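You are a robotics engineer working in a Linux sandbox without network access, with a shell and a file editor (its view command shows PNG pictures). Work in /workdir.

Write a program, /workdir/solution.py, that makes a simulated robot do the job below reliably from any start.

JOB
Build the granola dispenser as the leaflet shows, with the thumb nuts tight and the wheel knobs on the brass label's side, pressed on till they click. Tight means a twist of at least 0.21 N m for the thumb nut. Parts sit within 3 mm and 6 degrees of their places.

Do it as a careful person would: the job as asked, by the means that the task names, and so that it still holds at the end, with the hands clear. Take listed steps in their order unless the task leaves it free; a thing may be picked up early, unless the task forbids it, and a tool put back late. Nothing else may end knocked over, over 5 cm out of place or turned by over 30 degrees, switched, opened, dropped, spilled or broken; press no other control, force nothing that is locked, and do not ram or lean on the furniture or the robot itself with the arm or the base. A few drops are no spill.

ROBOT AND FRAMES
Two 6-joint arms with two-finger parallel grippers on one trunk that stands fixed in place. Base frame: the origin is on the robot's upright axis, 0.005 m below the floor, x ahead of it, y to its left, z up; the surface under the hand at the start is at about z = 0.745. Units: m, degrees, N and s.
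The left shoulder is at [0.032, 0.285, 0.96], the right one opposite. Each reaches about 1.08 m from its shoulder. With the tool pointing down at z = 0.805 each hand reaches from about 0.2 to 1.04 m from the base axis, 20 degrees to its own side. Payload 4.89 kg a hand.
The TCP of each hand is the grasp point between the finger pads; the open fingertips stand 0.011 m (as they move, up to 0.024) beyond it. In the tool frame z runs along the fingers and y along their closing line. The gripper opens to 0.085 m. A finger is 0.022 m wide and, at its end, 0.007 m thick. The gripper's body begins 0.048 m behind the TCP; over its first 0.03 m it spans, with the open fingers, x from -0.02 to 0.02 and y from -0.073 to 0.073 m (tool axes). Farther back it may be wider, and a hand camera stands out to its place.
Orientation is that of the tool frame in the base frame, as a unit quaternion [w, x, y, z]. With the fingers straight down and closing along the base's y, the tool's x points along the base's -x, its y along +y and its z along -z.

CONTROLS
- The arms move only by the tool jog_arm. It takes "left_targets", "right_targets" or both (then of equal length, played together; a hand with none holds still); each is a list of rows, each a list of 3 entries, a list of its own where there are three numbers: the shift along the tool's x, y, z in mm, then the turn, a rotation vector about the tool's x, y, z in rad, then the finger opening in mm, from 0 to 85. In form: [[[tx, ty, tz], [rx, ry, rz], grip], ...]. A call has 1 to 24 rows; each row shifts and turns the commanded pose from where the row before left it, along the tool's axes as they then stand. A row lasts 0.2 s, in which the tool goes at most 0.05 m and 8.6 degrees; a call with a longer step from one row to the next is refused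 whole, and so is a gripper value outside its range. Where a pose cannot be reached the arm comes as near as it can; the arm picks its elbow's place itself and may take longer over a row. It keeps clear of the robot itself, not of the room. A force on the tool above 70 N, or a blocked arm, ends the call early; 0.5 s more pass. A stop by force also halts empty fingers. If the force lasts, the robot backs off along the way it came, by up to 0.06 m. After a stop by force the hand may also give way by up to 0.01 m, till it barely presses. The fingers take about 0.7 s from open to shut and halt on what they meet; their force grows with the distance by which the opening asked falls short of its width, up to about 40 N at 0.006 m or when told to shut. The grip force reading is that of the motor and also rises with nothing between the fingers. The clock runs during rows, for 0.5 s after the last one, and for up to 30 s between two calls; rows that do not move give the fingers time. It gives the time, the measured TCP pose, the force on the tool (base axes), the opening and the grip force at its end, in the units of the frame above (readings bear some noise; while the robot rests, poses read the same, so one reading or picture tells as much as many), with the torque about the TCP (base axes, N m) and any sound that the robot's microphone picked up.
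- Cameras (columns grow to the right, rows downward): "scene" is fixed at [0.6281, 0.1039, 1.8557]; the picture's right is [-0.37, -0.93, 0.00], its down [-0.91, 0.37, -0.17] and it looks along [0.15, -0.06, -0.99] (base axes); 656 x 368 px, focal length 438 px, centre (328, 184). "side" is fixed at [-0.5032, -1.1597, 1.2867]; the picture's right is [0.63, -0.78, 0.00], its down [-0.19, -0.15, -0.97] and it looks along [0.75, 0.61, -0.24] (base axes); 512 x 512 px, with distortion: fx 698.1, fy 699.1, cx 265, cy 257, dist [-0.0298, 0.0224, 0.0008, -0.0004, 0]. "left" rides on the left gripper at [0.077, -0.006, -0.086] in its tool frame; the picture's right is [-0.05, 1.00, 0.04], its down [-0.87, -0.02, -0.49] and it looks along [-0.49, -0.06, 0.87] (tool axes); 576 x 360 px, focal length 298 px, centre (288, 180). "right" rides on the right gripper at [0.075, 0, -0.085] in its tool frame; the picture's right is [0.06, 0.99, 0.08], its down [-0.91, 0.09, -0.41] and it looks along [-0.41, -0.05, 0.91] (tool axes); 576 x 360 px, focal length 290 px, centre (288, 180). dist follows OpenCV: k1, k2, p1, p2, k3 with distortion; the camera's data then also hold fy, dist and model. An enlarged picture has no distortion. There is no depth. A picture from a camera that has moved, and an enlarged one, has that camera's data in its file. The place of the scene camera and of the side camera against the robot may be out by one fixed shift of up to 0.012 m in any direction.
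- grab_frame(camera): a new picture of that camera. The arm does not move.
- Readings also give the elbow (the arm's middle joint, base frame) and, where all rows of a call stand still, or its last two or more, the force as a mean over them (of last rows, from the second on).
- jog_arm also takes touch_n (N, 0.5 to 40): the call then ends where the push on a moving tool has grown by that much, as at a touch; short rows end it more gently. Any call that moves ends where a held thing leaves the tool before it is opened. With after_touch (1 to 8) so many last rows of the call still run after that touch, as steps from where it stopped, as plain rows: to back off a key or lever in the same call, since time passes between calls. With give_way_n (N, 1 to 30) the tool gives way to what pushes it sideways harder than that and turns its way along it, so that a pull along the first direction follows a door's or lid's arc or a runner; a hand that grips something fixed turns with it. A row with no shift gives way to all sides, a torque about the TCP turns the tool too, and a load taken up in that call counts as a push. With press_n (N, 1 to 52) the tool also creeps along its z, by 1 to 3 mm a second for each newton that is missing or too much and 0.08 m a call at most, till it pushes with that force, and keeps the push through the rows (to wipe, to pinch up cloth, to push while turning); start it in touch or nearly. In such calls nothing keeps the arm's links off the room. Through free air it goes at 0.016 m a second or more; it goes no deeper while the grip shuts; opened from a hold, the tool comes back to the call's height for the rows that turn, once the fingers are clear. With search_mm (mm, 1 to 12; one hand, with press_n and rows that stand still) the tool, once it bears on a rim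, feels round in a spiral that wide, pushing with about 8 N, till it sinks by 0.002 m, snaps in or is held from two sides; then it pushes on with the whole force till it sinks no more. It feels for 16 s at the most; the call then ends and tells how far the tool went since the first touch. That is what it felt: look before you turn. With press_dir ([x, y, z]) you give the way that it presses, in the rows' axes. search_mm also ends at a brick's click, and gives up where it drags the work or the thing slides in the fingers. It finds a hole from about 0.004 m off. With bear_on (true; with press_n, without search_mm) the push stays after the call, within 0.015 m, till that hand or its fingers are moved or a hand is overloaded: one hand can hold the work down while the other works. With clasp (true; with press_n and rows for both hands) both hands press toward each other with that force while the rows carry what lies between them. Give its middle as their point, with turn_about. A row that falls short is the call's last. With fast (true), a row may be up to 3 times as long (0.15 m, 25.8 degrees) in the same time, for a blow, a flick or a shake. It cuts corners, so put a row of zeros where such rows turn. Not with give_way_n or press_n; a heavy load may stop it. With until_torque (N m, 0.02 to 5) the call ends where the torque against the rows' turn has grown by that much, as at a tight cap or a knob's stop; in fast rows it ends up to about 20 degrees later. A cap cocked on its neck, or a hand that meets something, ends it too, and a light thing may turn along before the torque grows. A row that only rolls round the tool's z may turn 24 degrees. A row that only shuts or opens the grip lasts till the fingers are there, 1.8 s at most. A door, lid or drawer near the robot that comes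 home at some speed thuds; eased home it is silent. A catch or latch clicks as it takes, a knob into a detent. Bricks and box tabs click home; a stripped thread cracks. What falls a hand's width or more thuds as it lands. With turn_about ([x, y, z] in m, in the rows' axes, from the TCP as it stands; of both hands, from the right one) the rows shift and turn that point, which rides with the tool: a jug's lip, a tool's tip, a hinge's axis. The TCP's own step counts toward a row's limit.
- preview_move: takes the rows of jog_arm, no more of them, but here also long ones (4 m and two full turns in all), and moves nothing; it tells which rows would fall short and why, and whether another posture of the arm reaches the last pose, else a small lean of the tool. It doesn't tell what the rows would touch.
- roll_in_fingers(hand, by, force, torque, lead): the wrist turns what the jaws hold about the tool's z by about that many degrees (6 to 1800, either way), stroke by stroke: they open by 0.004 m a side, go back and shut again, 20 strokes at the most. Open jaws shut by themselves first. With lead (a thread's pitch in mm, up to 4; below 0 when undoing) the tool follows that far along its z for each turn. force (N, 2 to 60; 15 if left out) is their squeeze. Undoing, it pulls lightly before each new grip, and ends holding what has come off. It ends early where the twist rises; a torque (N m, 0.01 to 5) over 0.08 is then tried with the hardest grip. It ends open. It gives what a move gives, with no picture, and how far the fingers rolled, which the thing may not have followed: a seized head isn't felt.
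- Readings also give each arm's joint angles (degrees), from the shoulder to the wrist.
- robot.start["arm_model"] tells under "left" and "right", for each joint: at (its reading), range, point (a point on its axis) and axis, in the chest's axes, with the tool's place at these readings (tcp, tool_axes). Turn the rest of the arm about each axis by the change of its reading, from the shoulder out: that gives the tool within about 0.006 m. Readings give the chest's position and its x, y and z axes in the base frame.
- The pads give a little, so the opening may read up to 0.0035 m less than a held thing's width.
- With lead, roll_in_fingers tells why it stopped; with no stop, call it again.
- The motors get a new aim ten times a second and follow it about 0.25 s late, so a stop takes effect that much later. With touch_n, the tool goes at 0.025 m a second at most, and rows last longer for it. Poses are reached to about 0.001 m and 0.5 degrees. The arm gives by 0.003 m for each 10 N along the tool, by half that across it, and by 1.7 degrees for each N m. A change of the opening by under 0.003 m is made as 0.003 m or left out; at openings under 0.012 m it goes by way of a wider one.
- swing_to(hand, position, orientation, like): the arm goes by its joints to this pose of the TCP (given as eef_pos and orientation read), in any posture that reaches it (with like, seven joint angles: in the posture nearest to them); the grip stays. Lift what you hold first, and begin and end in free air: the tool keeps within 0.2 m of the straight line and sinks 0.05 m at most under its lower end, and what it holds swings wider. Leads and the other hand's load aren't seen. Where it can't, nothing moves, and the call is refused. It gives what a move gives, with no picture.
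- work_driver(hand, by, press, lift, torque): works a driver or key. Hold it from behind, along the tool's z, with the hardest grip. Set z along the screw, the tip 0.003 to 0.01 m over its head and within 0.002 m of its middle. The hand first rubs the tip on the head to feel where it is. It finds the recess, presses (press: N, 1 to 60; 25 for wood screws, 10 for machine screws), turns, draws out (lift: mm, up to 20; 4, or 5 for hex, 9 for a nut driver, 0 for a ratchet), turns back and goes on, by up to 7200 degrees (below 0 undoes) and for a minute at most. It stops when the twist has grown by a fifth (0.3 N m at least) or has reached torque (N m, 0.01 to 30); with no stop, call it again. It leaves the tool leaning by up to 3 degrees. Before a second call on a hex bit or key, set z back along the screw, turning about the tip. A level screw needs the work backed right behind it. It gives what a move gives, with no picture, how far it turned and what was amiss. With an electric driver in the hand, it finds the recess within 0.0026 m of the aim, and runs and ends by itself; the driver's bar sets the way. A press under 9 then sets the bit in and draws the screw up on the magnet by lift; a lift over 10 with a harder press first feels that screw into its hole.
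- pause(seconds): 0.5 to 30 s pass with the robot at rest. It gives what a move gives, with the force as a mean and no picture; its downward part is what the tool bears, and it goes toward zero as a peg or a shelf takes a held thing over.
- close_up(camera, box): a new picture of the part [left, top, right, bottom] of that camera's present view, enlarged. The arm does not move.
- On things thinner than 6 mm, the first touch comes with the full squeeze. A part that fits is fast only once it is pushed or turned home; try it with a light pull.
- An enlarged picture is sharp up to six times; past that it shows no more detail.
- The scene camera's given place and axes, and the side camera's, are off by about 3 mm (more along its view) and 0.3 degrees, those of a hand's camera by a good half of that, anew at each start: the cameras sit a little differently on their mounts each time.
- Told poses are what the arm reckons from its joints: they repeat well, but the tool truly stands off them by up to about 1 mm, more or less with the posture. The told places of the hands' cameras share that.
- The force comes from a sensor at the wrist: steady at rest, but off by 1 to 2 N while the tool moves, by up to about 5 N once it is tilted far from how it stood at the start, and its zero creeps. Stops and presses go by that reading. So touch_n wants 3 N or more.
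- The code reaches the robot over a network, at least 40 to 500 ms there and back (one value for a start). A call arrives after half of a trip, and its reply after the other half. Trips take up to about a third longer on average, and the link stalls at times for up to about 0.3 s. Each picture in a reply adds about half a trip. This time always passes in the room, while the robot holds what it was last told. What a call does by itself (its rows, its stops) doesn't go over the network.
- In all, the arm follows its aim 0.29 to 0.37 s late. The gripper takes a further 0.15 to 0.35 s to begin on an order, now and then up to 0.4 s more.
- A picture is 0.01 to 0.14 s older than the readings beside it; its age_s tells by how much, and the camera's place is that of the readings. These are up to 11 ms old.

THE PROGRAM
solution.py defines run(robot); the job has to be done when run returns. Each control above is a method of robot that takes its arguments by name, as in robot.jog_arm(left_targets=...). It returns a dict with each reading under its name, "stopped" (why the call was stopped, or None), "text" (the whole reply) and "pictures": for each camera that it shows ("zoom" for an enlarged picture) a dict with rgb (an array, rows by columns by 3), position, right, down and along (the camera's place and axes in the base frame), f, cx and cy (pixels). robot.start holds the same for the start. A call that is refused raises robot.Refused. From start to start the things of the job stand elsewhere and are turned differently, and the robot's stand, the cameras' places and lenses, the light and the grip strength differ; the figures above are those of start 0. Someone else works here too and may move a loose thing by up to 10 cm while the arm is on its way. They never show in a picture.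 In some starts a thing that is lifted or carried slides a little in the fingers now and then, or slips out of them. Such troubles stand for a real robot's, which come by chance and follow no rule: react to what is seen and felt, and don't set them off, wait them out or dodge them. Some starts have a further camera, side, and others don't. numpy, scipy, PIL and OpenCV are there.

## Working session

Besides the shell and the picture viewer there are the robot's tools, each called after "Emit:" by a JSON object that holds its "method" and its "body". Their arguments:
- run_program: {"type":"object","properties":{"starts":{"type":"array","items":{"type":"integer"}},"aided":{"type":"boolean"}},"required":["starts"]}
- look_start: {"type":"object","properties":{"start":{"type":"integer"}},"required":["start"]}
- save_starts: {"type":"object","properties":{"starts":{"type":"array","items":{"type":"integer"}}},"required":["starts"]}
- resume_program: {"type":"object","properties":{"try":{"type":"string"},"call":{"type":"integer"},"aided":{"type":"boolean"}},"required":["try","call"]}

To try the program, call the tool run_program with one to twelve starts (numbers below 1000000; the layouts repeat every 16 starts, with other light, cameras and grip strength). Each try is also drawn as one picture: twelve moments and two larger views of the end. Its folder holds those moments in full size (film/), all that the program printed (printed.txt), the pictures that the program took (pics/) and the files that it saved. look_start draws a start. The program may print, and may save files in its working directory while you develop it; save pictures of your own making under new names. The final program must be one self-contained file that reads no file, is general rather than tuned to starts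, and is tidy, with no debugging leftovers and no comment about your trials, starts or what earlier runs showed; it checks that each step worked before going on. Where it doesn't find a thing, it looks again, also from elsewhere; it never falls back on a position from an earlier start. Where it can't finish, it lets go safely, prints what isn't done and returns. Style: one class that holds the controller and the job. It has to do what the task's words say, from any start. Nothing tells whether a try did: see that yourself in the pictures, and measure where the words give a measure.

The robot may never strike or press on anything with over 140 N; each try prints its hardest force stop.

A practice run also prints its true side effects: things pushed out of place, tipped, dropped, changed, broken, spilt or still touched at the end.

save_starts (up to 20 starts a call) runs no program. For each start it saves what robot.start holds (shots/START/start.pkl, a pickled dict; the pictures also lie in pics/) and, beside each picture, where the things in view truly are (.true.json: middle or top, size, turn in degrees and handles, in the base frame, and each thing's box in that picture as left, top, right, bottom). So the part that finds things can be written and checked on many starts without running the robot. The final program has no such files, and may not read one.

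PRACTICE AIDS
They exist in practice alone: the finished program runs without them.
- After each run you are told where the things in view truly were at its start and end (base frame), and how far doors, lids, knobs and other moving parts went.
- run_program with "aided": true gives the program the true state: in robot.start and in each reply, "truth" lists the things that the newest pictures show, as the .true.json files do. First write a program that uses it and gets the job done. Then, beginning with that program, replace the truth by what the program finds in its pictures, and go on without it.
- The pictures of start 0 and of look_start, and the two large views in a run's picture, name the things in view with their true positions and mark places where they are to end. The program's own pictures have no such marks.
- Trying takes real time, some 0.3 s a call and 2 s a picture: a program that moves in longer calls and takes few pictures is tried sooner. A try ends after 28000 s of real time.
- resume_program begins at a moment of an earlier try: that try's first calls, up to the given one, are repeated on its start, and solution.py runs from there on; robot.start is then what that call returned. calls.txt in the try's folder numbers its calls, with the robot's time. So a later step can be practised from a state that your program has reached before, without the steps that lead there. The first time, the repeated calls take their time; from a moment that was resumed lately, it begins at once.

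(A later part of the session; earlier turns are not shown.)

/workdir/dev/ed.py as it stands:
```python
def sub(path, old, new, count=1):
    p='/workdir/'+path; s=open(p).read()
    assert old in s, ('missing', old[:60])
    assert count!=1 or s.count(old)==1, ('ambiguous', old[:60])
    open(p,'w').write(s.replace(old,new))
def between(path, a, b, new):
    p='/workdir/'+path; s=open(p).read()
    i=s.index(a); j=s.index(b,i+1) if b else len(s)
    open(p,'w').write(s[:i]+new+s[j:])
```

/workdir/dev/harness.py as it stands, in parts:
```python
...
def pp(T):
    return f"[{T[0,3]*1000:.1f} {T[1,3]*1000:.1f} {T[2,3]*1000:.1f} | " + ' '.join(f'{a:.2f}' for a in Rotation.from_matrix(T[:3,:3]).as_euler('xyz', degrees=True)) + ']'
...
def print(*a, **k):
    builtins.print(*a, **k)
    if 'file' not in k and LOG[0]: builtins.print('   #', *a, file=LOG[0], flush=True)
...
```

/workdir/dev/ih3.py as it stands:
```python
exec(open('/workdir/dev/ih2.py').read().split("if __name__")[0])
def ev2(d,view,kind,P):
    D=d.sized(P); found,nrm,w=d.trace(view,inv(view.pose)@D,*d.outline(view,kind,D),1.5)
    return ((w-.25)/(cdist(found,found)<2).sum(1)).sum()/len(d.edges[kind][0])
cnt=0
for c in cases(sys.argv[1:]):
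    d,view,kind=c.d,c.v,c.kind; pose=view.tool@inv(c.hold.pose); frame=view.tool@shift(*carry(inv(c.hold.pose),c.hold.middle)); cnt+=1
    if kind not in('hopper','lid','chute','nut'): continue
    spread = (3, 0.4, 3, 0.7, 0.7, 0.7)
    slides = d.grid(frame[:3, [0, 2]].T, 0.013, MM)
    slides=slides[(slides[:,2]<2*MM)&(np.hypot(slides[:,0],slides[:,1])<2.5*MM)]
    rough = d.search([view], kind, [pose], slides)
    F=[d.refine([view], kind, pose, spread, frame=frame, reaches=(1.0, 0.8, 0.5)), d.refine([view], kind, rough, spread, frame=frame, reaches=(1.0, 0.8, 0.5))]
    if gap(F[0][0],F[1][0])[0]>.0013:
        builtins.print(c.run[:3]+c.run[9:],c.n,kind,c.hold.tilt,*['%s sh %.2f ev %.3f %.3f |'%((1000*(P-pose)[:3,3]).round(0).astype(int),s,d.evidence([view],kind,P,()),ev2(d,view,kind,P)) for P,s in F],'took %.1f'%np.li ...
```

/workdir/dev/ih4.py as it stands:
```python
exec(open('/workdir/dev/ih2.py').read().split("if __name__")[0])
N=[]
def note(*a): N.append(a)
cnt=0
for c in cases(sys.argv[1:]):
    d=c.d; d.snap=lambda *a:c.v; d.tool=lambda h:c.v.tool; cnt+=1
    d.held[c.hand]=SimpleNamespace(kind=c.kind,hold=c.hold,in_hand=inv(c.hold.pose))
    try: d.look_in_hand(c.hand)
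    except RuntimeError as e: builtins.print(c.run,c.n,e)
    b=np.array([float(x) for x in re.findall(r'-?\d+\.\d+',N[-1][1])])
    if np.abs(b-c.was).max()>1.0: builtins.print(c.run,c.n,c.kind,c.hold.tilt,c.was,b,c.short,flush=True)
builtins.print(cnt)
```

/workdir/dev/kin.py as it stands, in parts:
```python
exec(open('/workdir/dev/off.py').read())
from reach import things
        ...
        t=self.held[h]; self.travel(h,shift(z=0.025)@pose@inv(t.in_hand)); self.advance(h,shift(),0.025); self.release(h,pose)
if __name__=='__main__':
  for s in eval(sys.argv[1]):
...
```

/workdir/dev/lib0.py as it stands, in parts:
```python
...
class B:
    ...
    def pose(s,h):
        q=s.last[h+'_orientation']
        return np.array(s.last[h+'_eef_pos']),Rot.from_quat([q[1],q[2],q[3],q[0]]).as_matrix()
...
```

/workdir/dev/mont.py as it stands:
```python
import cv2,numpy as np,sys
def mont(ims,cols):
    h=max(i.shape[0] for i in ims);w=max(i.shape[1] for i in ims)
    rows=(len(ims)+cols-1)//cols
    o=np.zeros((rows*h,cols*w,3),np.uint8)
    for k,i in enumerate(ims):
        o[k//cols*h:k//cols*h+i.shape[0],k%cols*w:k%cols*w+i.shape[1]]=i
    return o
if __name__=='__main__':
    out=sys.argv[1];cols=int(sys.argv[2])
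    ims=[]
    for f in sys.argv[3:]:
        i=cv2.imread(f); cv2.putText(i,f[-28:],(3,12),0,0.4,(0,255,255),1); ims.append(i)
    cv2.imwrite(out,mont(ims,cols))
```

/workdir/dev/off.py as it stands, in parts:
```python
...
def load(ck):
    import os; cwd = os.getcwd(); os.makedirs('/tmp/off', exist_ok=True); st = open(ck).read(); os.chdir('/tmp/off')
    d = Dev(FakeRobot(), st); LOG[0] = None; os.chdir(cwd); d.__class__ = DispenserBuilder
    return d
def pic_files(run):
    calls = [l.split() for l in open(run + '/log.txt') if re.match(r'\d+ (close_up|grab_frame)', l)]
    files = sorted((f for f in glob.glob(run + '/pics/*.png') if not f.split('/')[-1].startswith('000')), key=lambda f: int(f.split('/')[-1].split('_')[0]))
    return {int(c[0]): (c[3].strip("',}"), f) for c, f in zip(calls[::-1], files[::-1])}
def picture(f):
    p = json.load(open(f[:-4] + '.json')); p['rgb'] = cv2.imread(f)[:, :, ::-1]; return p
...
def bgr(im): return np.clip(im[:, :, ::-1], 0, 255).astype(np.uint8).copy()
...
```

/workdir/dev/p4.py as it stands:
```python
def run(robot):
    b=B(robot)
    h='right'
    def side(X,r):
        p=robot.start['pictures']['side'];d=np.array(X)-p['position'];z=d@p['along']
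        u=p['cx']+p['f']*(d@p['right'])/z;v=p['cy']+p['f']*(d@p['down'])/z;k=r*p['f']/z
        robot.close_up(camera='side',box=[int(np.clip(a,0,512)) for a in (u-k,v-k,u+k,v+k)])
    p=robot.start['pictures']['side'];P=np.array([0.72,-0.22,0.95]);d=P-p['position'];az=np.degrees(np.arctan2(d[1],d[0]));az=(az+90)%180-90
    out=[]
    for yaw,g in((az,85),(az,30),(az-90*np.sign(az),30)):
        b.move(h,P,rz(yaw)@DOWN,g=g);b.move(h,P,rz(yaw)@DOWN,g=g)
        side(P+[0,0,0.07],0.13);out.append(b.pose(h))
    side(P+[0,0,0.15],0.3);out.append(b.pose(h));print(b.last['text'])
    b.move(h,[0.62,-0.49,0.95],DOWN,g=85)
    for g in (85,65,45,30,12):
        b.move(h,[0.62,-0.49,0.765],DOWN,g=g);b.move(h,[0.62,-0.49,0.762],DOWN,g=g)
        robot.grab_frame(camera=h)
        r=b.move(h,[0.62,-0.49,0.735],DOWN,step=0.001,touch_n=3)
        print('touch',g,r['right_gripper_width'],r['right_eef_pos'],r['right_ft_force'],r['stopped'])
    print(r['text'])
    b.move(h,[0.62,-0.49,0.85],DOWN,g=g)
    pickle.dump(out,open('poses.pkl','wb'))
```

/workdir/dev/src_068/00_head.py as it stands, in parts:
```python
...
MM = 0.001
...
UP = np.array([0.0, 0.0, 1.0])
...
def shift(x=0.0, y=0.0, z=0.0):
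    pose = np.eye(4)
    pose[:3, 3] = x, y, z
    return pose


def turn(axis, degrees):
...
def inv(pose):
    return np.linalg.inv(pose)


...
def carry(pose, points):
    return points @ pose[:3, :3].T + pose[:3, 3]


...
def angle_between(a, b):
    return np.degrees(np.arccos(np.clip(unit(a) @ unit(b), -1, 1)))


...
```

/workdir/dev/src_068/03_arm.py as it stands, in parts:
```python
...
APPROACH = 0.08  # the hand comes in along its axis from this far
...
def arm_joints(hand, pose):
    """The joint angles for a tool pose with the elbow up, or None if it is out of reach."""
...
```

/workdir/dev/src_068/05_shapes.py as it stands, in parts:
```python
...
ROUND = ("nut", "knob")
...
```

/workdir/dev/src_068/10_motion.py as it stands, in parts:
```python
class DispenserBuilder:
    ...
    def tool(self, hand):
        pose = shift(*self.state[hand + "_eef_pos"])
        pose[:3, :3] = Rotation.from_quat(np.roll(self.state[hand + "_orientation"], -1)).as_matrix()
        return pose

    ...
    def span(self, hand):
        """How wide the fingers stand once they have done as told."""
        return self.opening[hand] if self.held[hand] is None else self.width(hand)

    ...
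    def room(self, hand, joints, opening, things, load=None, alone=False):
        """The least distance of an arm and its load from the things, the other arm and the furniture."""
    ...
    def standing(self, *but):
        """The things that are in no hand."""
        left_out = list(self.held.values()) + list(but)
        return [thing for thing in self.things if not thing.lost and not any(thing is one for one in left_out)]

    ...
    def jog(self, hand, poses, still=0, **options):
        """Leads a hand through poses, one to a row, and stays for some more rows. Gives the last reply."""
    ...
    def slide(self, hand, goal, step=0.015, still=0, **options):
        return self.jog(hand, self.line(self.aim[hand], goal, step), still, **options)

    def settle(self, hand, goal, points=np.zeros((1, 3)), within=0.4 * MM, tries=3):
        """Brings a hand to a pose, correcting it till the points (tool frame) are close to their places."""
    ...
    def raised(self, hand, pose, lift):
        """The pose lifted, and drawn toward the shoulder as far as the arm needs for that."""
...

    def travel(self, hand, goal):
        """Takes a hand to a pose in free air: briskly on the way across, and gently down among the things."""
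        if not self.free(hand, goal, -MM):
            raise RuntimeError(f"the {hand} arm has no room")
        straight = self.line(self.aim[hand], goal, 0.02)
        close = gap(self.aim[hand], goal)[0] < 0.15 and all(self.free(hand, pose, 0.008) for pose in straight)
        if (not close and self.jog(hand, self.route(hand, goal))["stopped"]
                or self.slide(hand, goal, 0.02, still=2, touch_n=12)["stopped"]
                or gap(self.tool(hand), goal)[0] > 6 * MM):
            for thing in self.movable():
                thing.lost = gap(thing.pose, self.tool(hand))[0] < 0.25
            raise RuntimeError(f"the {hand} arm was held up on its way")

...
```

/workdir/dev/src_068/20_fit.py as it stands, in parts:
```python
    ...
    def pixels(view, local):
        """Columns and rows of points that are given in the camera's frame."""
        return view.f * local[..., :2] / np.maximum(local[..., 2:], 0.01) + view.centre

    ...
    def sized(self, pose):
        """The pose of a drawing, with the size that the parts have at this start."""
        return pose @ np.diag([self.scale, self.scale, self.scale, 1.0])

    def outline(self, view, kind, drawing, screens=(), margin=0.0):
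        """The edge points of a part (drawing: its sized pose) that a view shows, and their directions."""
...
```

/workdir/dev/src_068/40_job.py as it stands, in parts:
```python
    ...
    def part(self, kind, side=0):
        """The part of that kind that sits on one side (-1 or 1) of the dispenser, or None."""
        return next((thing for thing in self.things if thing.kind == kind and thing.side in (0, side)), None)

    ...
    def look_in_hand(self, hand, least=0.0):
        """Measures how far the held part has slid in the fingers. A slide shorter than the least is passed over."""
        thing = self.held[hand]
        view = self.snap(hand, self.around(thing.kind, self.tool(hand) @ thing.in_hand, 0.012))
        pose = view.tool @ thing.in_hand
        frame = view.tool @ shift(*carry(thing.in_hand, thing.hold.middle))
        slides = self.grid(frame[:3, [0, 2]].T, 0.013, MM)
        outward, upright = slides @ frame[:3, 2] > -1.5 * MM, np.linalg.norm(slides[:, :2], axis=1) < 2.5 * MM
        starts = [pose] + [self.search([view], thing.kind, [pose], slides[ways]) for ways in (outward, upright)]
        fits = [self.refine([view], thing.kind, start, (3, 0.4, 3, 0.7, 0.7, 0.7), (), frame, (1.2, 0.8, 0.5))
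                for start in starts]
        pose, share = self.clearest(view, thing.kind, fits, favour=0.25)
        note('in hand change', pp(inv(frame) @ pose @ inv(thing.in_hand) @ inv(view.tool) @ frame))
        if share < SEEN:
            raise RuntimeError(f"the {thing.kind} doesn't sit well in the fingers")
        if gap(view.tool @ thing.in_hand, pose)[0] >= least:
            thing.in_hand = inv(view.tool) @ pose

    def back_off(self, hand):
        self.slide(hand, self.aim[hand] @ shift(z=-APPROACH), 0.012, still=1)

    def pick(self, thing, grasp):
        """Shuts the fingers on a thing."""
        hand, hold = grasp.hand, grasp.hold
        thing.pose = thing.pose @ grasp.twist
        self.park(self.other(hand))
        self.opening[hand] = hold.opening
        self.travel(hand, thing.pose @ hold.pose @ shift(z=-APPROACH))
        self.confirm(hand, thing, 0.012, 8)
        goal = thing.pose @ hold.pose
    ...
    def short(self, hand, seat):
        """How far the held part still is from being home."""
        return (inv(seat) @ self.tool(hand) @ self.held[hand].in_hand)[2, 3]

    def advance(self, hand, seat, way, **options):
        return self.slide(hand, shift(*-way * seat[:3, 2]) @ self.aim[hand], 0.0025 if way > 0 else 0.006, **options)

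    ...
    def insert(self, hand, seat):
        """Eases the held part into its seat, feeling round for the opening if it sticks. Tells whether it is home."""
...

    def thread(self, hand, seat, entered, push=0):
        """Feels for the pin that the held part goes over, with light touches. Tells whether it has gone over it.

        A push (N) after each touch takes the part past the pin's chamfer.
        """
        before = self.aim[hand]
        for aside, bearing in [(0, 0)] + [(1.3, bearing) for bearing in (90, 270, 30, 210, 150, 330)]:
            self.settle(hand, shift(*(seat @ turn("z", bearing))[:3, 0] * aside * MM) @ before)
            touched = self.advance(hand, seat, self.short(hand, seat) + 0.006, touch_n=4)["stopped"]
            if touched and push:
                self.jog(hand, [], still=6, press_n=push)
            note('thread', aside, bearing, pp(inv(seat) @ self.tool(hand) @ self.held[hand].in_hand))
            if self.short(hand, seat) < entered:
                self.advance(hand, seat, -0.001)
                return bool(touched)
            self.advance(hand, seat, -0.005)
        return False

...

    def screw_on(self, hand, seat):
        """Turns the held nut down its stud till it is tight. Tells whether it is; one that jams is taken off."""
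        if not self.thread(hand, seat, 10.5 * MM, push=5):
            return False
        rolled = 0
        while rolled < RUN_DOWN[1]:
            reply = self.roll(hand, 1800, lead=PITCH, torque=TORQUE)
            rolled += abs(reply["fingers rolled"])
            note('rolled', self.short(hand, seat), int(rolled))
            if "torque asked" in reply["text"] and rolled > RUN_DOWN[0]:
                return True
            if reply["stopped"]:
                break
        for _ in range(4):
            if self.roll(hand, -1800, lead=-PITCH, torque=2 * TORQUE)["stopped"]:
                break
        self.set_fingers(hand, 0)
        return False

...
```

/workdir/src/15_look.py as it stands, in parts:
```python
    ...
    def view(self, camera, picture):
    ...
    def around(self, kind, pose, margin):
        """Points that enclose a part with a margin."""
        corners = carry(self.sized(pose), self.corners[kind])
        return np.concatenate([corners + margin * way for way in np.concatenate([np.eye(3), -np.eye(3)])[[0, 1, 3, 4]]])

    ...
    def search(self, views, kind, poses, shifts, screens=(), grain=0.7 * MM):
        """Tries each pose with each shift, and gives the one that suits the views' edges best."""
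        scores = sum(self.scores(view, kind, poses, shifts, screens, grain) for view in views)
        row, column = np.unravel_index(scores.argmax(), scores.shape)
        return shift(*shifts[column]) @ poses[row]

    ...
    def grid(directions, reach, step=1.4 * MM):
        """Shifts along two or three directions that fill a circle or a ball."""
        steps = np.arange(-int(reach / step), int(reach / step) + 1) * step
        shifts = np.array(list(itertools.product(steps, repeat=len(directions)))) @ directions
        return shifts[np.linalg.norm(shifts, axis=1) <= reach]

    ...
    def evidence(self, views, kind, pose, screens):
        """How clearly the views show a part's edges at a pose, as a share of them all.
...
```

```bash
cd /workdir && cat > /tmp/ih.py <<'E'
exec(open('/workdir/dev/off.py').read())
import builtins
def note(*a): builtins.print('   #',*a)
d=load('runs/069_start177/ck_0362.txt')
knob=[t for t in d.things if t.kind=='knob' and t.side is not None][0]
d.held['right']=knob; d.state['right_gripper_width']=0.0321
ims=[]
def draw(v,pose,txt):
    T=inv(v.pose)@d.sized(pose); im=np.clip(255*(bgr(v.image)/255.)**0.6,0,255).astype(np.uint8)
    p,a=d.outline(v,'knob',v.pose@T)
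    for u in d.pixels(v,carry(T,p)): cv2.circle(im,tuple((u*16).astype(int).tolist()),16,(255,0,255),-1,cv2.LINE_AA,4)
    cv2.putText(im,txt,(3,16),0,0.5,(0,255,255),1); ims.append(im)
orig=d.refine
def refine(views,kind,*a,**k):
    out=orig(views,kind,*a,**k); v=views[0]
    txt=f"{pp(inv(v.tool)@out[0]@knob.hold.pose)} s{out[1]:.2f} e{d.evidence(views,kind,out[0],()):.3f}"
    print(txt); draw(v,out[0],txt); return out
d.refine=refine
knob.in_hand=inv(knob.hold.pose)
for f in ('403','406'):
    d.snap=lambda *a: d.view('right',picture(f'runs/068_start177/pics/{f}_zoom.png'))
    d.look_in_hand('right', 0 if f=='403' else 0.002)
pf=pic_files('runs/069_start177')
knob.in_hand=inv(knob.hold.pose)
d.snap=lambda *a: d.view('right',picture(pf[336][1])); d.look_in_hand('right')
cv2.imwrite('/tmp/ih.png',mont(ims,3))
E
python3 /tmp/ih.py
```

```text
[-3.0 -0.2 2.3 | 0.01 -0.00 0.02] s0.71 e0.085
[-0.9 -0.1 -1.0 | 0.00 0.08 0.02] s0.66 e0.060
[-0.9 -0.1 -1.0 | 0.00 0.08 0.02] s0.66 e0.060
   # in hand change [-3.0 -0.2 2.3 | 0.01 -0.00 0.02]
[-3.1 -0.3 2.4 | 0.02 -0.01 0.04] s0.73 e0.093
[-2.4 -0.3 1.3 | 0.04 -0.04 0.08] s0.69 e0.072
[-2.4 -0.3 1.3 | 0.04 -0.04 0.08] s0.69 e0.072
   # in hand change [-0.1 -0.1 0.0 | 0.01 -0.00 0.02]
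[-0.1 0.0 0.1 | 0.02 -0.14 0.04] s0.90 e0.155
[-0.1 0.0 0.1 | 0.02 -0.13 0.03] s0.90 e0.155
[-0.1 0.0 0.1 | 0.02 -0.13 0.03] s0.90 e0.155
   # in hand change [-0.1 0.0 0.1 | 0.02 -0.14 0.04]
```

View /tmp/ih.png

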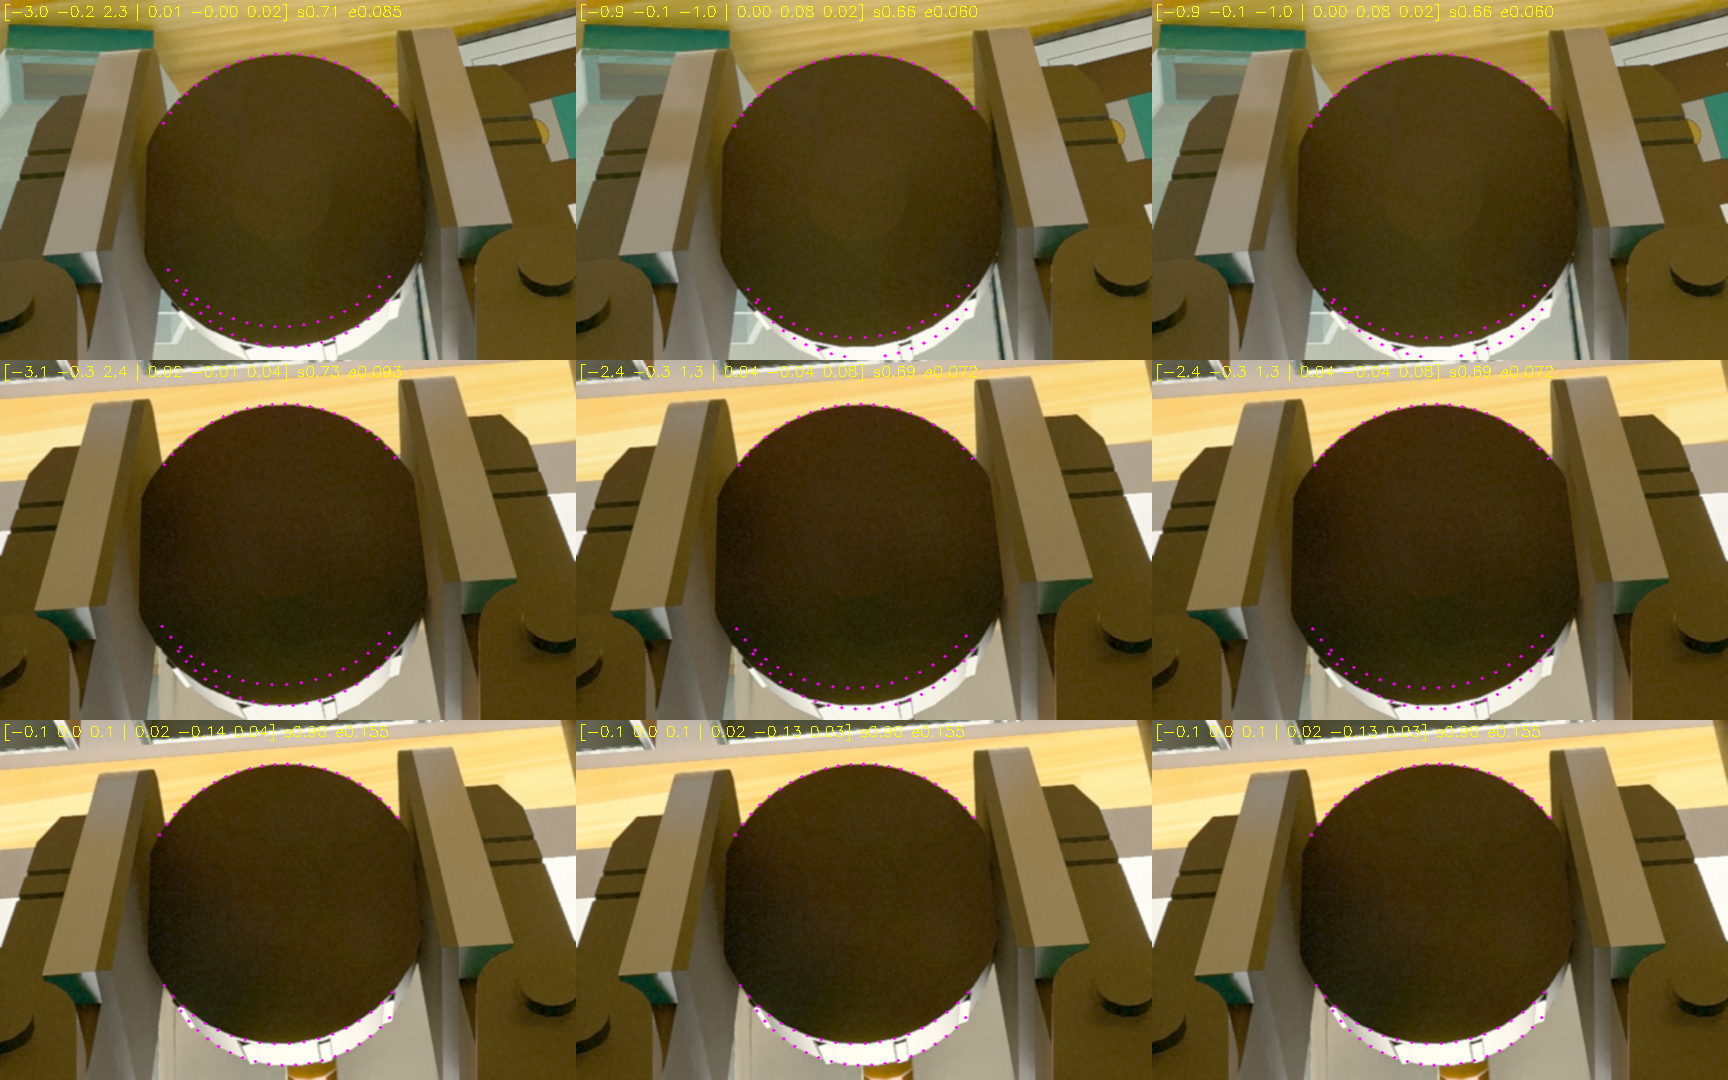

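```bash
cd /workdir && nproc && cat > /tmp/ih2.py <<'E'
exec(open('/workdir/dev/off.py').read())
import multiprocessing as mp
def variants(d,hand,thing,view):
    pose = view.tool @ thing.in_hand
    frame = view.tool @ shift(*carry(thing.in_hand, thing.hold.middle))
    slides = d.grid(frame[:3, [0, 2]].T, 0.013, MM)
    outward, upright = slides @ frame[:3, 2] > -1.5 * MM, np.linalg.norm(slides[:, :2], axis=1) < 2.5 * MM
    near = np.linalg.norm(slides, axis=1) < 6*MM
    starts = [pose] + [d.search([view], thing.kind, [pose], slides[ways]) for ways in (outward, upright, near, near|True)]
    fits = [d.refine([view], thing.kind, s, (3, 0.4, 3, 0.7, 0.7, 0.7), (), frame, (1.2, 0.8, 0.5)) for s in starts]
    return [((inv(frame) @ p @ inv(pose) @ frame)[:3,3]*1000, s, d.evidence([view],thing.kind,p,())) for p,s in fits]
def one(run):
    out=[]
    try:
        pf=pic_files(run); lines=open(run+'/log.txt').read().split('\n')
        looks=[]; picks=0; w={}
        for i,l in enumerate(lines):
            if l.startswith('   # width'): looks=[]; width=float(l.split()[2])
            if 'in hand change' in l:
                m=re.match(r'   # fit (\w+) \[(\d+)\]',lines[i-1]); looks.append((m[1],int(m[2]),width))
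            m=re.match(r"   # checkpoint (\d+) (add|fit_knob) \('(\w+)', (-?\d)\)",l)
            if m and looks:
                d=load(f'{run}/ck_{int(m[1]):04d}.txt'); thing=d.part(m[3],int(m[4]))
                for kind,n,width in looks:
                    if thing is None or kind!=thing.kind or n not in pf: continue
                    hand=pf[n][0]; d.state[hand+'_gripper_width']=width; thing.in_hand=inv(thing.hold.pose)
                    out.append((run,n,kind,variants(d,hand,thing,d.view(hand,picture(pf[n][1])))))
                looks=[]
    except Exception as e: print(run,repr(e))
    return out
if __name__=='__main__':
    d=load('runs/069_start177/ck_0362.txt')
    knob=[t for t in d.things if t.kind=='knob' and t.side is not None][0]; d.state['right_gripper_width']=0.0321; knob.in_hand=inv(knob.hold.pose)
    for f in ('403','406'):
        print(f,[(a.round(1).tolist(),round(s,2),round(e,3)) for a,s,e in variants(d,'right',knob,d.view('right',picture(f'runs/068_start177/pics/{f}_zoom.png')))])
    runs=[r for p in ('062','063','069','052','038','037') for r in sorted(glob.glob(f'/workdir/runs/{p}_start*'))]
    with mp.Pool() as P: R=sum(P.map(one,runs),[])
    pickle.dump(R,open('/tmp/ih2.pkl','wb')); print(len(R))
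E
time OMP_NUM_THREADS=1 OPENBLAS_NUM_THREADS=1 python3 /tmp/ih2.py 2>&1 | sed 's/np.float64//g' | tail -20
```

```text
2
403 [([-3.0, -0.2, 2.3], (0.71), (0.085)), ([-0.9, -0.1, -1.0], (0.66), (0.06)), ([-0.9, -0.1, -1.0], (0.66), (0.06)), ([-0.9, -0.1, -1.0], (0.66), (0.06)), ([-0.9, -0.1, -1.0], (0.66), (0.06))]
406 [([-2.8, -0.2, 2.0], (0.77), (0.096)), ([-1.2, -0.1, -0.5], (0.63), (0.061)), ([-1.2, -0.1, -0.5], (0.63), (0.061)), ([-1.2, -0.1, -0.5], (0.63), (0.061)), ([-1.2, -0.1, -0.5], (0.63), (0.061))]
738
real	1m55.195s
user	3m12.433s
sys	0m5.350s
```

```bash
cd /workdir && python3 - <<'E'
import glob,re,collections
seqs=collections.defaultdict(list)
for f in sorted(glob.glob('runs/0[3-6]*_start*/log.txt')):
    if f[5:8] not in ('033','037','038','052','062','063','069'): continue
    kind=None;cur=None
    for l in open(f):
        m=re.match(r'   # fit (nut|knob) ',l)
        if m: kind=m[1]
        m=re.match(r'   # thread (\S+) (\S+) \[\S+ \S+ (\S+)',l)
        if m:
            if m[1]=='0': cur=[]; seqs[kind].append(cur)
            cur.append(float(m[3]))
for k,s in seqs.items():
    one=sorted(x[0] for x in s if len(x)==1); print(k,len(s),'first-touch range',one[:3],one[-5:]); print([x for x in s if len(x)>1])
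E
grep -n "nut" src/05_shapes.py | tail -4
```

```text
nut 104 first-touch range [5.4, 5.8, 5.9] [9.1, 9.2, 9.4, 9.7, 10.1]
[[12.0, 7.1], [11.7, 6.3], [11.2, 12.2, 7.8], [12.4, 13.2, 8.3], [12.5, 12.7, 8.3], [12.9, 8.8], [12.5, 12.5, 12.3, 12.2, 5.9], [10.7, 12.9, 12.8, 7.9], [12.6, 8.1], [12.4, 12.9, 12.8, 12.3, 12.9, 13.0, 6.3], [12.3, 13.0, 8.8], [12.2, 12.6, 8.5], [12.9, 9.2], [13.1, 8.4], [12.6, 8.5], [12.8, 12.8, 12.7, 12.8, 6.1], [12.0, 12.7, 8.1], [12.9, 13.0, 8.5], [12.8, 8.0], [11.6, 11.7, 11.4, 11.4, 11.4, 11.3, 11.3], [11.8, 11.9, 11.4, 11.8, 11.6, 11.7, 11.4], [12.9, 13.0, 6.5], [12.5, 7.5], [12.8, 12.7, 12.7, 7.9], [13.1, 8.7], [12.4, 6.7], [12.4, 12.3, 7.7]]
knob 98 first-touch range [-1.7, -1.6, -1.2] [0.7, 0.8, 0.9, 1.1, 1.6]
[[9.5, -0.1], [8.5, -0.6], [8.8, -0.7], [10.5, -0.0], [10.3, 0.9], [9.1, -0.4], [8.5, -0.7], [9.4, -0.2], [9.7, 0.0], [10.3, -0.0], [9.8, -0.0], [10.3, -0.3], [9.2, -0.1], [6.3, 6.1, -4.4], [9.0, -0.3], [10.2, 0.3], [11.1, 0.6]]
102:ROUND = ("nut", "knob")
108:    "dish": ("base", 15.2, 4.3), "bridge": ("base", 83.8, 25), "nut": ("bridge", 93.8, 15),
112:PITCH, TORQUE = 1.25, 0.33  # the studs' thread (mm), and the twist (N m) that the nuts are given
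113:RUN_DOWN = (1300, 5000)  # a nut that runs down its stud properly turns by so many degrees
```

```bash
cd /workdir && python3 - <<'E'
import pickle,numpy as np
np.set_printoptions(precision=1,suppress=True)
R=pickle.load(open('/tmp/ih2.pkl','rb'))
def pick(v,idx): return max(idx,key=lambda i:v[i][2]*(2+v[i][1]+0.25*(i==0)))
for name,idx in (('near',[0,1,2,3]),('all',[0,1,2,4])):
    print(name)
    for run,n,kind,v in R:
        a,b=pick(v,[0,1,2]),pick(v,idx)
        if np.linalg.norm(v[a][0]-v[b][0])>1.0: print(' ',run[-12:],n,kind,v[a][0],'%.2f %.3f'%v[a][1:],'->',v[b][0],'%.2f %.3f'%v[b][1:])
print('slides > 2 mm as now')
for run,n,kind,v in R:
    a=pick(v,[0,1,2])
    if np.linalg.norm(v[a][0])>2.0: print(' ',run[-12:],n,kind,v[a][0],'%.2f %.3f'%v[a][1:])
E
```

```text
near
  063_start150 257 wheel [ 0.4  0.4 -0.1] 0.84 0.195 -> [ 1.2  0.3 -1.1] 0.88 0.225
all
  063_start150 257 wheel [ 0.4  0.4 -0.1] 0.84 0.195 -> [ 1.2  0.3 -1.1] 0.88 0.225
slides > 2 mm as now
  062_start140 518 lid [ 5.  -0.   9.2] 0.58 0.113
  062_start142 276 wheel [-0.1  0.2  4.3] 0.81 0.159
  062_start143 74 dish [-1.5 -0.1  3.3] 0.73 0.345
  062_start143 403 knob [-2.3  0.   2. ] 0.48 0.076
  062_start143 465 hopper [1.  0.  1.9] 0.85 0.258
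  062_start143 506 hopper [-1.9 -0.1  7.8] 0.92 0.191
  062_start145 471 hopper [-3.4 -0.   3.7] 0.91 0.184
  062_start146 124 bridge [-1.2 -0.2  6.3] 0.63 0.123
  063_start150 466 lid [ 1.2  0.2 -1.9] 0.60 0.125
  063_start151 65 dish [-0.  -0.1  2.2] 0.80 0.355
  063_start153 296 chute [1.3 0.  6.2] 0.97 0.171
  063_start153 315 wheel [-0.5  0.3  5.3] 0.88 0.196
  063_start155 342 knob [-0.2  0.1 -4.5] 0.69 0.093
  063_start155 345 knob [-0.3  0.1 -4.3] 0.74 0.116
  069_start177 67 dish [1.2 0.  5.5] 0.70 0.305
  069_start177 69 dish [1.2 0.1 5.3] 0.74 0.318
  069_start177 152 bridge [0.2 0.  2.8] 0.93 0.145
  069_start177 154 bridge [0.1 0.  2.8] 0.90 0.143
  069_start177 290 wheel [-0.3  0.2  4.3] 0.82 0.203
  069_start177 292 wheel [-0.2  0.2  4.3] 0.81 0.197
  069_start177 415 hopper [-3.7 -0.   5.2] 0.88 0.205
  069_start177 417 hopper [-3.6 -0.   5.1] 0.89 0.204
  052_start115 77 dish [ 2.1 -0.1  5.2] 0.65 0.266
  052_start115 403 hopper [ 2.2 -0.1 11.2] 0.91 0.268
  052_start117 432 lid [2.6 0.  3.2] 0.57 0.129
  052_start117 459 lid [ 1.1 -0.1  2.7] 0.44 0.101
  052_start127 124 bridge [-0.7  0.1  2.7] 0.95 0.160
  037_start105 319 wheel [0.1 0.3 3. ] 0.85 0.210
  037_start106 184 chute [ 3.2 -0.1  3.6] 0.74 0.168
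  037_start108 371 hopper [ 0.5 -0.   5.5] 0.90 0.269
  037_start108 395 hopper [ 2.1 -0.   4.5] 0.91 0.323
  037_start112 345 wheel [-0.1  0.3  2.8] 0.87 0.229
  037_start114 85 dish [ 0.1 -0.1  3.4] 0.87 0.348
  037_start114 124 bridge [-0.4 -0.1  5. ] 0.94 0.182
  037_start114 607 lid [ 2.  -0.1  1.9] 0.72 0.133
```

```bash
cd /workdir && python3 - <<'E'
import pickle,numpy as np
np.set_printoptions(precision=1,suppress=True)
R=pickle.load(open('/tmp/ih2.pkl','rb'))
def pick(v,idx): return max(idx,key=lambda i:v[i][2]*(2+v[i][1]+0.25*(i==0)))
for name,idx in (('pose,all',[0,4]),('pose,near,all',[0,3,4]),('pose,upright,all',[0,2,4])):
    print(name)
    for run,n,kind,v in R:
        a,b=pick(v,[0,1,2,3,4]),pick(v,idx)
        if np.linalg.norm(v[a][0]-v[b][0])>0.8: print(' ',run[-12:],n,kind,v[a][0],'%.2f %.3f'%v[a][1:],'->',v[b][0],'%.2f %.3f'%v[b][1:])
E
cat dev/ed.py; grep -n "around(" src/*.py; grep -n "APPROACH\b.*=" src/0*.py; sed -n '/def effort/,/^    def [a-z]*(/p' src/30_plan.py
```

```text
pose,all
  052_start117 332 knob [ 0.1 -0.1 -1.6] 0.88 0.131 -> [-2.2 -0.1  1.8] 0.47 0.052
pose,near,all
  052_start117 332 knob [ 0.1 -0.1 -1.6] 0.88 0.131 -> [-2.2 -0.1  1.8] 0.47 0.052
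pose,upright,all
def sub(path, old, new, count=1):
    p='/workdir/'+path; s=open(p).read()
    assert old in s, ('missing', old[:60])
    assert count!=1 or s.count(old)==1, ('ambiguous', old[:60])
    open(p,'w').write(s.replace(old,new))
def between(path, a, b, new):
    p='/workdir/'+path; s=open(p).read()
    i=s.index(a); j=s.index(b,i+1) if b else len(s)
    open(p,'w').write(s[:i]+new+s[j:])
src/10_motion.py:55:    def room_around(self, balls, things):
src/10_motion.py:76:        least, other = self.room_around(balls, things), self.other(hand)
src/15_look.py:57:    def around(self, kind, pose, margin):
src/15_look.py:203:                views.append(self.snap(hand, self.around(thing.kind, thing.pose, 0.025)))
src/25_survey.py:121:            borne = (lift for lift, ball in zip(lifts, balls) if self.room_around(ball[None], others) < 0)
src/30_plan.py:89:        return self.room_around(np.c_[corners, np.zeros(len(corners))], others)
src/40_job.py:42:        view = self.snap(hand, self.around(thing.kind, thing.pose, reach + 0.004))
src/40_job.py:70:        view = self.snap(hand, self.around(thing.kind, self.tool(hand) @ thing.in_hand, 0.012))
src/03_arm.py:10:APPROACH = 0.08  # the hand comes in along its axis from this far
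    def effort(self, hand, pose, opening, things, via=()):
        """What it costs to come in to a pose along the tool's axis, and to pass others; infinite if it can't."""
        way = []
        for stop in (pose, pose @ shift(z=-0.035), pose @ shift(z=-APPROACH), *via):
            way.append(arm_joints(hand, stop))
            if way[-1] is None or abs(way[-1][5]) > 160:
                return np.inf
        least = 0.1
        for joints in way:
            least = min(least, self.room(hand, joints, opening, things, alone=True))
            if least < 1.0 * MM:
                return np.inf
        elbow = min(joints[2] for joints in way)
        return (max(0, 6 - least / MM) * 0.6 + max(0, 30 - elbow) * 0.12 + abs(way[0][5]) / 300
                + (angle_between(pose[:3, 2], -UP) / 45) ** 2)

    def grasp(self, hand, hold, thing, pose, others, seated=False):
```

```bash
cd /workdir && sed -e 's/(outward, upright, near, near|True)/(outward, upright, ~outward)/' -e 's#/tmp/ih2.pkl#/tmp/ih3.pkl#' /tmp/ih2.py > /tmp/ih3.py && python3 - <<'E'
s=open('/tmp/ih3.py').read()
s=s.replace("""                    out.append((run,n,kind,variants(d,hand,thing,d.view(hand,picture(pf[n][1])))))""","""                    view=d.view(hand,picture(pf[n][1])); extra=[]
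                    base=variants(d,hand,thing,view)
                    for dz in ((2,4,6) if kind in ('knob','nut') else ()):
                        thing.in_hand=shift(z=dz*MM)@inv(thing.hold.pose); extra.append((dz,variants(d,hand,thing,view)))
                    out.append((run,n,kind,base,extra))""")
open('/tmp/ih3.py','w').write(s)
E
OMP_NUM_THREADS=1 OPENBLAS_NUM_THREADS=1 python3 /tmp/ih3.py 2>&1 | sed 's/np.float64//g' | tail; python3 - <<'E'
import pickle,numpy as np,collections
np.set_printoptions(precision=1,suppress=True)
R=pickle.load(open('/tmp/ih3.pkl','rb'))
def pick(v,idx): return max(idx,key=lambda i:v[i][2]*(2+v[i][1]+0.25*(i==0)))
C=collections.Counter()
for run,n,kind,v,extra in R:
    a,b=pick(v,[0,1,2]),pick(v,[0,1,2,3])
    if np.linalg.norm(v[a][0]-v[b][0])>0.8: print(' ',run[-12:],n,kind,v[a][0],'%.2f %.3f'%v[a][1:],'->',v[b][0],'%.2f %.3f'%v[b][1:])
    for dz,w in extra:
        C[kind,dz,'n']+=1
        for name,idx in (('old',[0,1,2]),('new',[0,1,2,3])):
            C[kind,dz,name]+=int(np.linalg.norm(w[pick(w,idx)][0]+[0,0,dz]-v[b][0])>1.0)
print(sorted(C.items()))
E
```

```text
/workdir/runs/038_start118 FileNotFoundError(2, 'No such file or directory')
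/workdir/runs/038_start119 FileNotFoundError(2, 'No such file or directory')
/workdir/runs/038_start120 FileNotFoundError(2, 'No such file or directory')
/workdir/runs/038_start121 FileNotFoundError(2, 'No such file or directory')
/workdir/runs/038_start122 FileNotFoundError(2, 'No such file or directory')
/workdir/runs/038_start123 FileNotFoundError(2, 'No such file or directory')
/workdir/runs/038_start124 FileNotFoundError(2, 'No such file or directory')
/workdir/runs/038_start125 FileNotFoundError(2, 'No such file or directory')
/workdir/runs/038_start126 FileNotFoundError(2, 'No such file or directory')
738
  063_start150 257 wheel [ 0.4  0.4 -0.1] 0.84 0.195 -> [ 1.2  0.3 -1.1] 0.88 0.225
  063_start150 494 lid [0.7 0.  1.4] 0.74 0.109 -> [ 1.4 -0.1 -0. ] 0.80 0.108
  063_start155 507 lid [-0.2  0.1  0. ] 0.80 0.141 -> [ 2.9  0.2 -1.7] 0.78 0.167
  063_start157 447 lid [ 0.3  0.  -0.3] 0.74 0.114 -> [ 1.1  0.  -0.9] 0.71 0.139
  063_start157 449 lid [ 0.6  0.  -0.5] 0.62 0.110 -> [ 1.5  0.  -1.1] 0.75 0.123
  037_start113 69 dish [-1.   0.1 -0.5] 0.76 0.309 -> [-0.6  0.  -1.3] 0.85 0.314
[(('knob', 2, 'n'), 96), (('knob', 2, 'new'), 1), (('knob', 2, 'old'), 2), (('knob', 4, 'n'), 96), (('knob', 4, 'new'), 3), (('knob', 4, 'old'), 6), (('knob', 6, 'n'), 96), (('knob', 6, 'new'), 3), (('knob', 6, 'old'), 13), (('nut', 2, 'n'), 100), (('nut', 2, 'new'), 0), (('nut', 2, 'old'), 0), (('nut', 4, 'n'), 100), (('nut', 4, 'new'), 0), (('nut', 4, 'old'), 0), (('nut', 6, 'n'), 100), (('nut', 6, 'new'), 0), (('nut', 6, 'old'), 0)]
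```

```bash
cd /workdir && sed -i -e 's/(outward, upright, ~outward)/(outward, upright, ~outward, near|True)/' -e "s/if thing is None or kind/if kind!='knob' or thing is None or kind/" /tmp/ih3.py && OMP_NUM_THREADS=1 OPENBLAS_NUM_THREADS=1 python3 /tmp/ih3.py 2>&1 | sed 's/np.float64//g' | grep -v NotFound; python3 - <<'E'
import pickle,numpy as np,collections
np.set_printoptions(precision=1,suppress=True)
R=pickle.load(open('/tmp/ih3.pkl','rb'))
def pick(v,idx): return max(idx,key=lambda i:v[i][2]*(2+v[i][1]+0.25*(i==0)))
C=collections.Counter()
for run,n,kind,v,extra in R:
    b=pick(v,[0,1,2,3,4])
    for dz,w in extra:
        for name,idx in (('old',[0,1,2]),('inward',[0,1,2,3]),('all',[0,2,4])):
            bad=int(np.linalg.norm(w[pick(w,idx)][0]+[0,0,dz]-v[b][0])>1.0); C[dz,name]+=bad
            if bad and name=='inward': print(run[-12:],n,dz,v[b],w[pick(w,idx)][0]+[0,0,dz],w[pick(w,idx)][1:])
print(sorted(C.items()))
E
```

```text
403 [([-3.0, -0.2, 2.3], (0.71), (0.085)), ([-0.9, -0.1, -1.0], (0.66), (0.06)), ([-0.9, -0.1, -1.0], (0.66), (0.06)), ([-1.8, -0.1, 0.4], (0.6), (0.056)), ([-0.9, -0.1, -1.0], (0.66), (0.06))]
406 [([-2.8, -0.2, 2.0], (0.77), (0.096)), ([-1.2, -0.1, -0.5], (0.63), (0.061)), ([-1.2, -0.1, -0.5], (0.63), (0.061)), ([0.6, 0.0, -3.4], (0.93), (0.134)), ([-1.2, -0.1, -0.5], (0.63), (0.061))]
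96
062_start143 403 2 (array([-2.3,  0. ,  2. ]), np.float64(0.48352385102888795), np.float64(0.07578355073928833)) [ 0.7  0.  -3. ] (np.float64(0.8632807417105754), np.float64(0.11151127551877221))
062_start143 403 4 (array([-2.3,  0. ,  2. ]), np.float64(0.48352385102888795), np.float64(0.07578355073928833)) [ 0.7  0.  -3. ] (np.float64(0.8105380997660331), np.float64(0.1092006117105484))
063_start155 342 4 (array([-0.2,  0.1, -4.5]), np.float64(0.6913756602148483), np.float64(0.09308450813441313)) [-3.5  0.1  0.5] (np.float64(0.6352759720507419), np.float64(0.08545249180738317))
063_start155 342 6 (array([-0.2,  0.1, -4.5]), np.float64(0.6913756602148483), np.float64(0.09308450813441313)) [-2.8  0.1 -0.4] (np.float64(0.6197643090400594), np.float64(0.07433332872483157))
063_start155 345 6 (array([-0.3,  0.1, -4.3]), np.float64(0.7430861122121178), np.float64(0.11574139105257138)) [-1.2  0.1 -2.9] (np.float64(0.6589163262524501), np.float64(0.0885022733100625))
037_start104 285 4 (array([-0.8,  0. , -0.9]), np.float64(0.8822011490242602), np.float64(0.1213793158531189)) [-3.2 -0.1  2.5] (np.float64(0.5607399937975484), np.float64(0.06592815375143243))
037_start104 285 6 (array([-0.8,  0. , -0.9]), np.float64(0.8822011490242602), np.float64(0.1213793158531189)) [-4.5 -0.2  4.3] (np.float64(0.7650153879729654), np.float64(0.09037580647209818))
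[((2, 'all'), 2), ((2, 'inward'), 1), ((2, 'old'), 2), ((4, 'all'), 4), ((4, 'inward'), 3), ((4, 'old'), 6), ((6, 'all'), 4), ((6, 'inward'), 3), ((6, 'old'), 13)]
```

```bash
cd /workdir && python3 - <<'E'
s=open('/tmp/ih3.py').read()
s=s.replace("(outward, upright, ~outward, near|True)]","(outward, upright)] + [shift(*frame[:3,2]*k*MM)@pose for k in (-2,-4,-6)]")
s=s.replace("kind!='knob' or","kind not in ROUND or").replace("((2,4,6) if","((-5,-3,2,3,4,5,6) if")
open('/tmp/ih4.py','w').write(s)
E
OMP_NUM_THREADS=1 OPENBLAS_NUM_THREADS=1 python3 /tmp/ih4.py 2>&1 | sed 's/np.float64//g' | grep -v NotFound; python3 - <<'E' | sed 's/np.float64//g'
import pickle,numpy as np,collections
np.set_printoptions(precision=1,suppress=True)
R=pickle.load(open('/tmp/ih3.pkl','rb'))
def pick(v,idx): return max(idx,key=lambda i:v[i][2]*(2+v[i][1]+0.25*(i==0)))
C=collections.Counter()
for run,n,kind,v,extra in R:
    a,b=pick(v,range(3)),pick(v,range(6))
    if np.linalg.norm(v[a][0]-v[b][0])>0.8: print('changed',run[-12:],n,kind,v[a][0],'%.2f %.3f'%v[a][1:],'->',v[b][0],'%.2f %.3f'%v[b][1:])
    for dz,w in extra:
        for name,idx in (('old',range(3)),('new',range(6))):
            bad=int(np.linalg.norm(w[pick(w,idx)][0]+[0,0,dz]-v[b][0])>1.0); C[kind,dz,name]+=bad
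            if bad and name=='new': print(run[-12:],n,dz,v[b][0],w[pick(w,idx)][0]+[0,0,dz],'%.2f %.3f'%w[pick(w,idx)][1:])
print(sorted(x for x in C.items() if x[1]))
E
```

```text
403 [([-3.0, -0.2, 2.3], (0.71), (0.085)), ([-0.9, -0.1, -1.0], (0.66), (0.06)), ([-0.9, -0.1, -1.0], (0.66), (0.06)), ([0.6, 0.0, -3.4], (0.93), (0.126)), ([0.7, 0.0, -3.4], (0.93), (0.126)), ([-0.3, -0.2, -5.3], (0.41), (-0.002))]
406 [([-2.8, -0.2, 2.0], (0.77), (0.096)), ([-1.2, -0.1, -0.5], (0.63), (0.061)), ([-1.2, -0.1, -0.5], (0.63), (0.061)), ([0.6, 0.0, -3.4], (0.93), (0.134)), ([0.6, 0.0, -3.4], (0.93), (0.132)), ([0.6, -0.1, -5.9], (0.4), (-0.004))]
196
changed 062_start143 403 knob [-2.3  0.   2. ] 0.48 0.076 -> [ 0.8  0.  -3.1] 0.81 0.105
062_start143 403 -5 [ 0.8  0.  -3.1] [ 2.5 -0.  -6. ] 0.60 0.051
062_start143 403 5 [ 0.8  0.  -3.1] [-2.7  0.   2.5] 0.44 0.073
062_start143 403 6 [ 0.8  0.  -3.1] [-2.3  0.   2. ] 0.48 0.076
062_start146 589 6 [-0.8 -0.  -0.7] [-2.1 -0.2  1.6] 0.93 0.185
063_start155 342 4 [-0.1  0.1 -4.6] [-3.5  0.1  0.5] 0.64 0.085
063_start155 342 6 [-0.1  0.1 -4.6] [-2.8  0.1 -0.4] 0.62 0.074
063_start155 345 3 [-0.3  0.1 -4.3] [-1.2  0.1 -2.9] 0.66 0.089
063_start155 345 6 [-0.3  0.1 -4.3] [-1.2  0.1 -2.9] 0.66 0.089
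037_start104 285 -5 [-0.8  0.  -0.9] [-3.3 -0.2  2.6] 0.56 0.066
037_start104 285 6 [-0.8  0.  -0.9] [-4.5 -0.2  4.3] 0.77 0.090
037_start109 344 2 [0.7 0.  0.1] [0.1 0.  1. ] 0.72 0.243
037_start109 344 4 [0.7 0.  0.1] [0.1 0.  1. ] 0.72 0.244
037_start114 466 6 [ 0.7 -0.1  0.1] [-0.2 -0.2  1.6] 0.94 0.194
[(('knob', -5, 'new'), 2), (('knob', -5, 'old'), 2), (('knob', 2, 'new'), 1), (('knob', 2, 'old'), 2), (('knob', 3, 'new'), 1), (('knob', 3, 'old'), 5), (('knob', 4, 'new'), 2), (('knob', 4, 'old'), 6), (('knob', 5, 'new'), 1), (('knob', 5, 'old'), 12), (('knob', 6, 'new'), 6), (('knob', 6, 'old'), 14)]
```

```bash
cd /workdir && python3 - <<'E'
import sys; sys.path.insert(0,'dev')
from ed import *
sub('src/40_job.py','''for ways in (outward, upright)]
''','''for ways in (outward, upright)]
        if thing.kind in ROUND:  # the search may take one of its rims for the other
            starts += [shift(*-deeper * MM * frame[:3, 2]) @ pose for deeper in (2, 4, 6, 8)]
''')
sub('src/15_look.py','''np.concatenate([corners + margin * way for way in np.concatenate([np.eye(3), -np.eye(3)])[[0, 1, 3, 4]]])''',
'''np.concatenate([corners + margin * way for way in (*np.eye(3), *-np.eye(3))])''')
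between('src/40_job.py','    def thread(','    def screw_on(','''    def thread(self, hand, seat, end, sink, push=0):
        """Feels for the pin that the held part goes over, with light touches. Tells whether it has gone over it.

        It has to sink by so much past the pin's end, both as that is expected (from home) and as it is felt.
        A push (N) after each touch takes the part past the pin's chamfer.
        """
        before, felt = self.aim[hand], []
        for aside, bearing in [(0, 0)] + [(1.3, bearing) for bearing in (90, 270, 30, 210, 150, 330)]:
            self.settle(hand, shift(*(seat @ turn("z", bearing))[:3, 0] * aside * MM) @ before)
            touched = self.advance(hand, seat, self.short(hand, seat) + 0.006, touch_n=4)["stopped"]
            if touched and push:
                self.jog(hand, [], still=6, press_n=push)
            note('thread', aside, bearing, pp(inv(seat) @ self.tool(hand) @ self.held[hand].in_hand))
            if self.short(hand, seat) < min(end, max(felt, default=end)) - sink:
                self.advance(hand, seat, -0.001)
                return bool(touched)
            felt.append(self.short(hand, seat))
            self.advance(hand, seat, -0.005)
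        return False

    def slip_on(self, hand, seat):
        """Pushes the held knob over its axle as far as it goes lightly. Tells whether it is on."""
        return self.thread(hand, seat, 9.5 * MM, 6 * MM)

''')
sub('src/40_job.py','self.thread(hand, seat, 10.5 * MM, push=5)','self.thread(hand, seat, 12 * MM, 1.5 * MM, push=5)')
sub('src/40_job.py','''    def back_off(self, hand):
        self.slide(hand, self.aim[hand] @ shift(z=-APPROACH), 0.012, still=1)

''','')
sub('src/10_motion.py','''    def travel(self, hand, goal):''','''    def back_off(self, hand):
        self.slide(hand, self.aim[hand] @ shift(z=-APPROACH), 0.012, still=1)

    def overhung(self, hand):
        """Whether the hand or its load would catch on something if it rose from where it is."""
        way = (arm_joints(hand, self.raised(hand, self.aim[hand], lift)) for lift in np.arange(0, 0.14, 0.005))
        rooms = [self.room(hand, joints, self.span(hand), self.standing(), self.held[hand])
                 for joints in way if joints is not None]
        return any(higher < min(lower - MM, 0) for lower, higher in zip(rooms, rooms[1:]))

    def travel(self, hand, goal):''')
sub('src/10_motion.py','''        if (not close and self.jog''','''        if not close and self.overhung(hand):
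            note('overhung')
            self.back_off(hand)
        if (not close and self.jog''')
E
cat > /tmp/ov.py <<'E'
exec(open('/workdir/dev/off.py').read())
d=load('runs/069_start177/ck_0322.txt')
v=d.view('right',picture('runs/068_start177/pics/841_zoom.png'))
print(pp(v.tool), angle_between(v.tool[:3,2],-UP))
d.aim['right']=v.tool; d.opening['right']=0.032
t=time.time(); print(d.overhung('right'), time.time()-t)
print([round(1000*d.room('right',arm_joints('right',d.raised('right',v.tool,l)),0.032,d.standing())) for l in np.arange(0,0.14,0.005)])
d.aim['right']=v.tool@shift(z=-APPROACH); print(d.overhung('right'))
E
python3 /tmp/ov.py
```

```text
[756.7 -22.7 784.9 | -179.90 30.39 162.76] 30.394585742900926
False 0.04308342933654785
[4, 6, 9, 13, 18, 17, 14, 12, 9, 7, 5, 4, 4, 5, 8, 9, 9, 9, 9, 10, 11, 11, 11, 11, 12, 15, 18, 22, 26]
False
```

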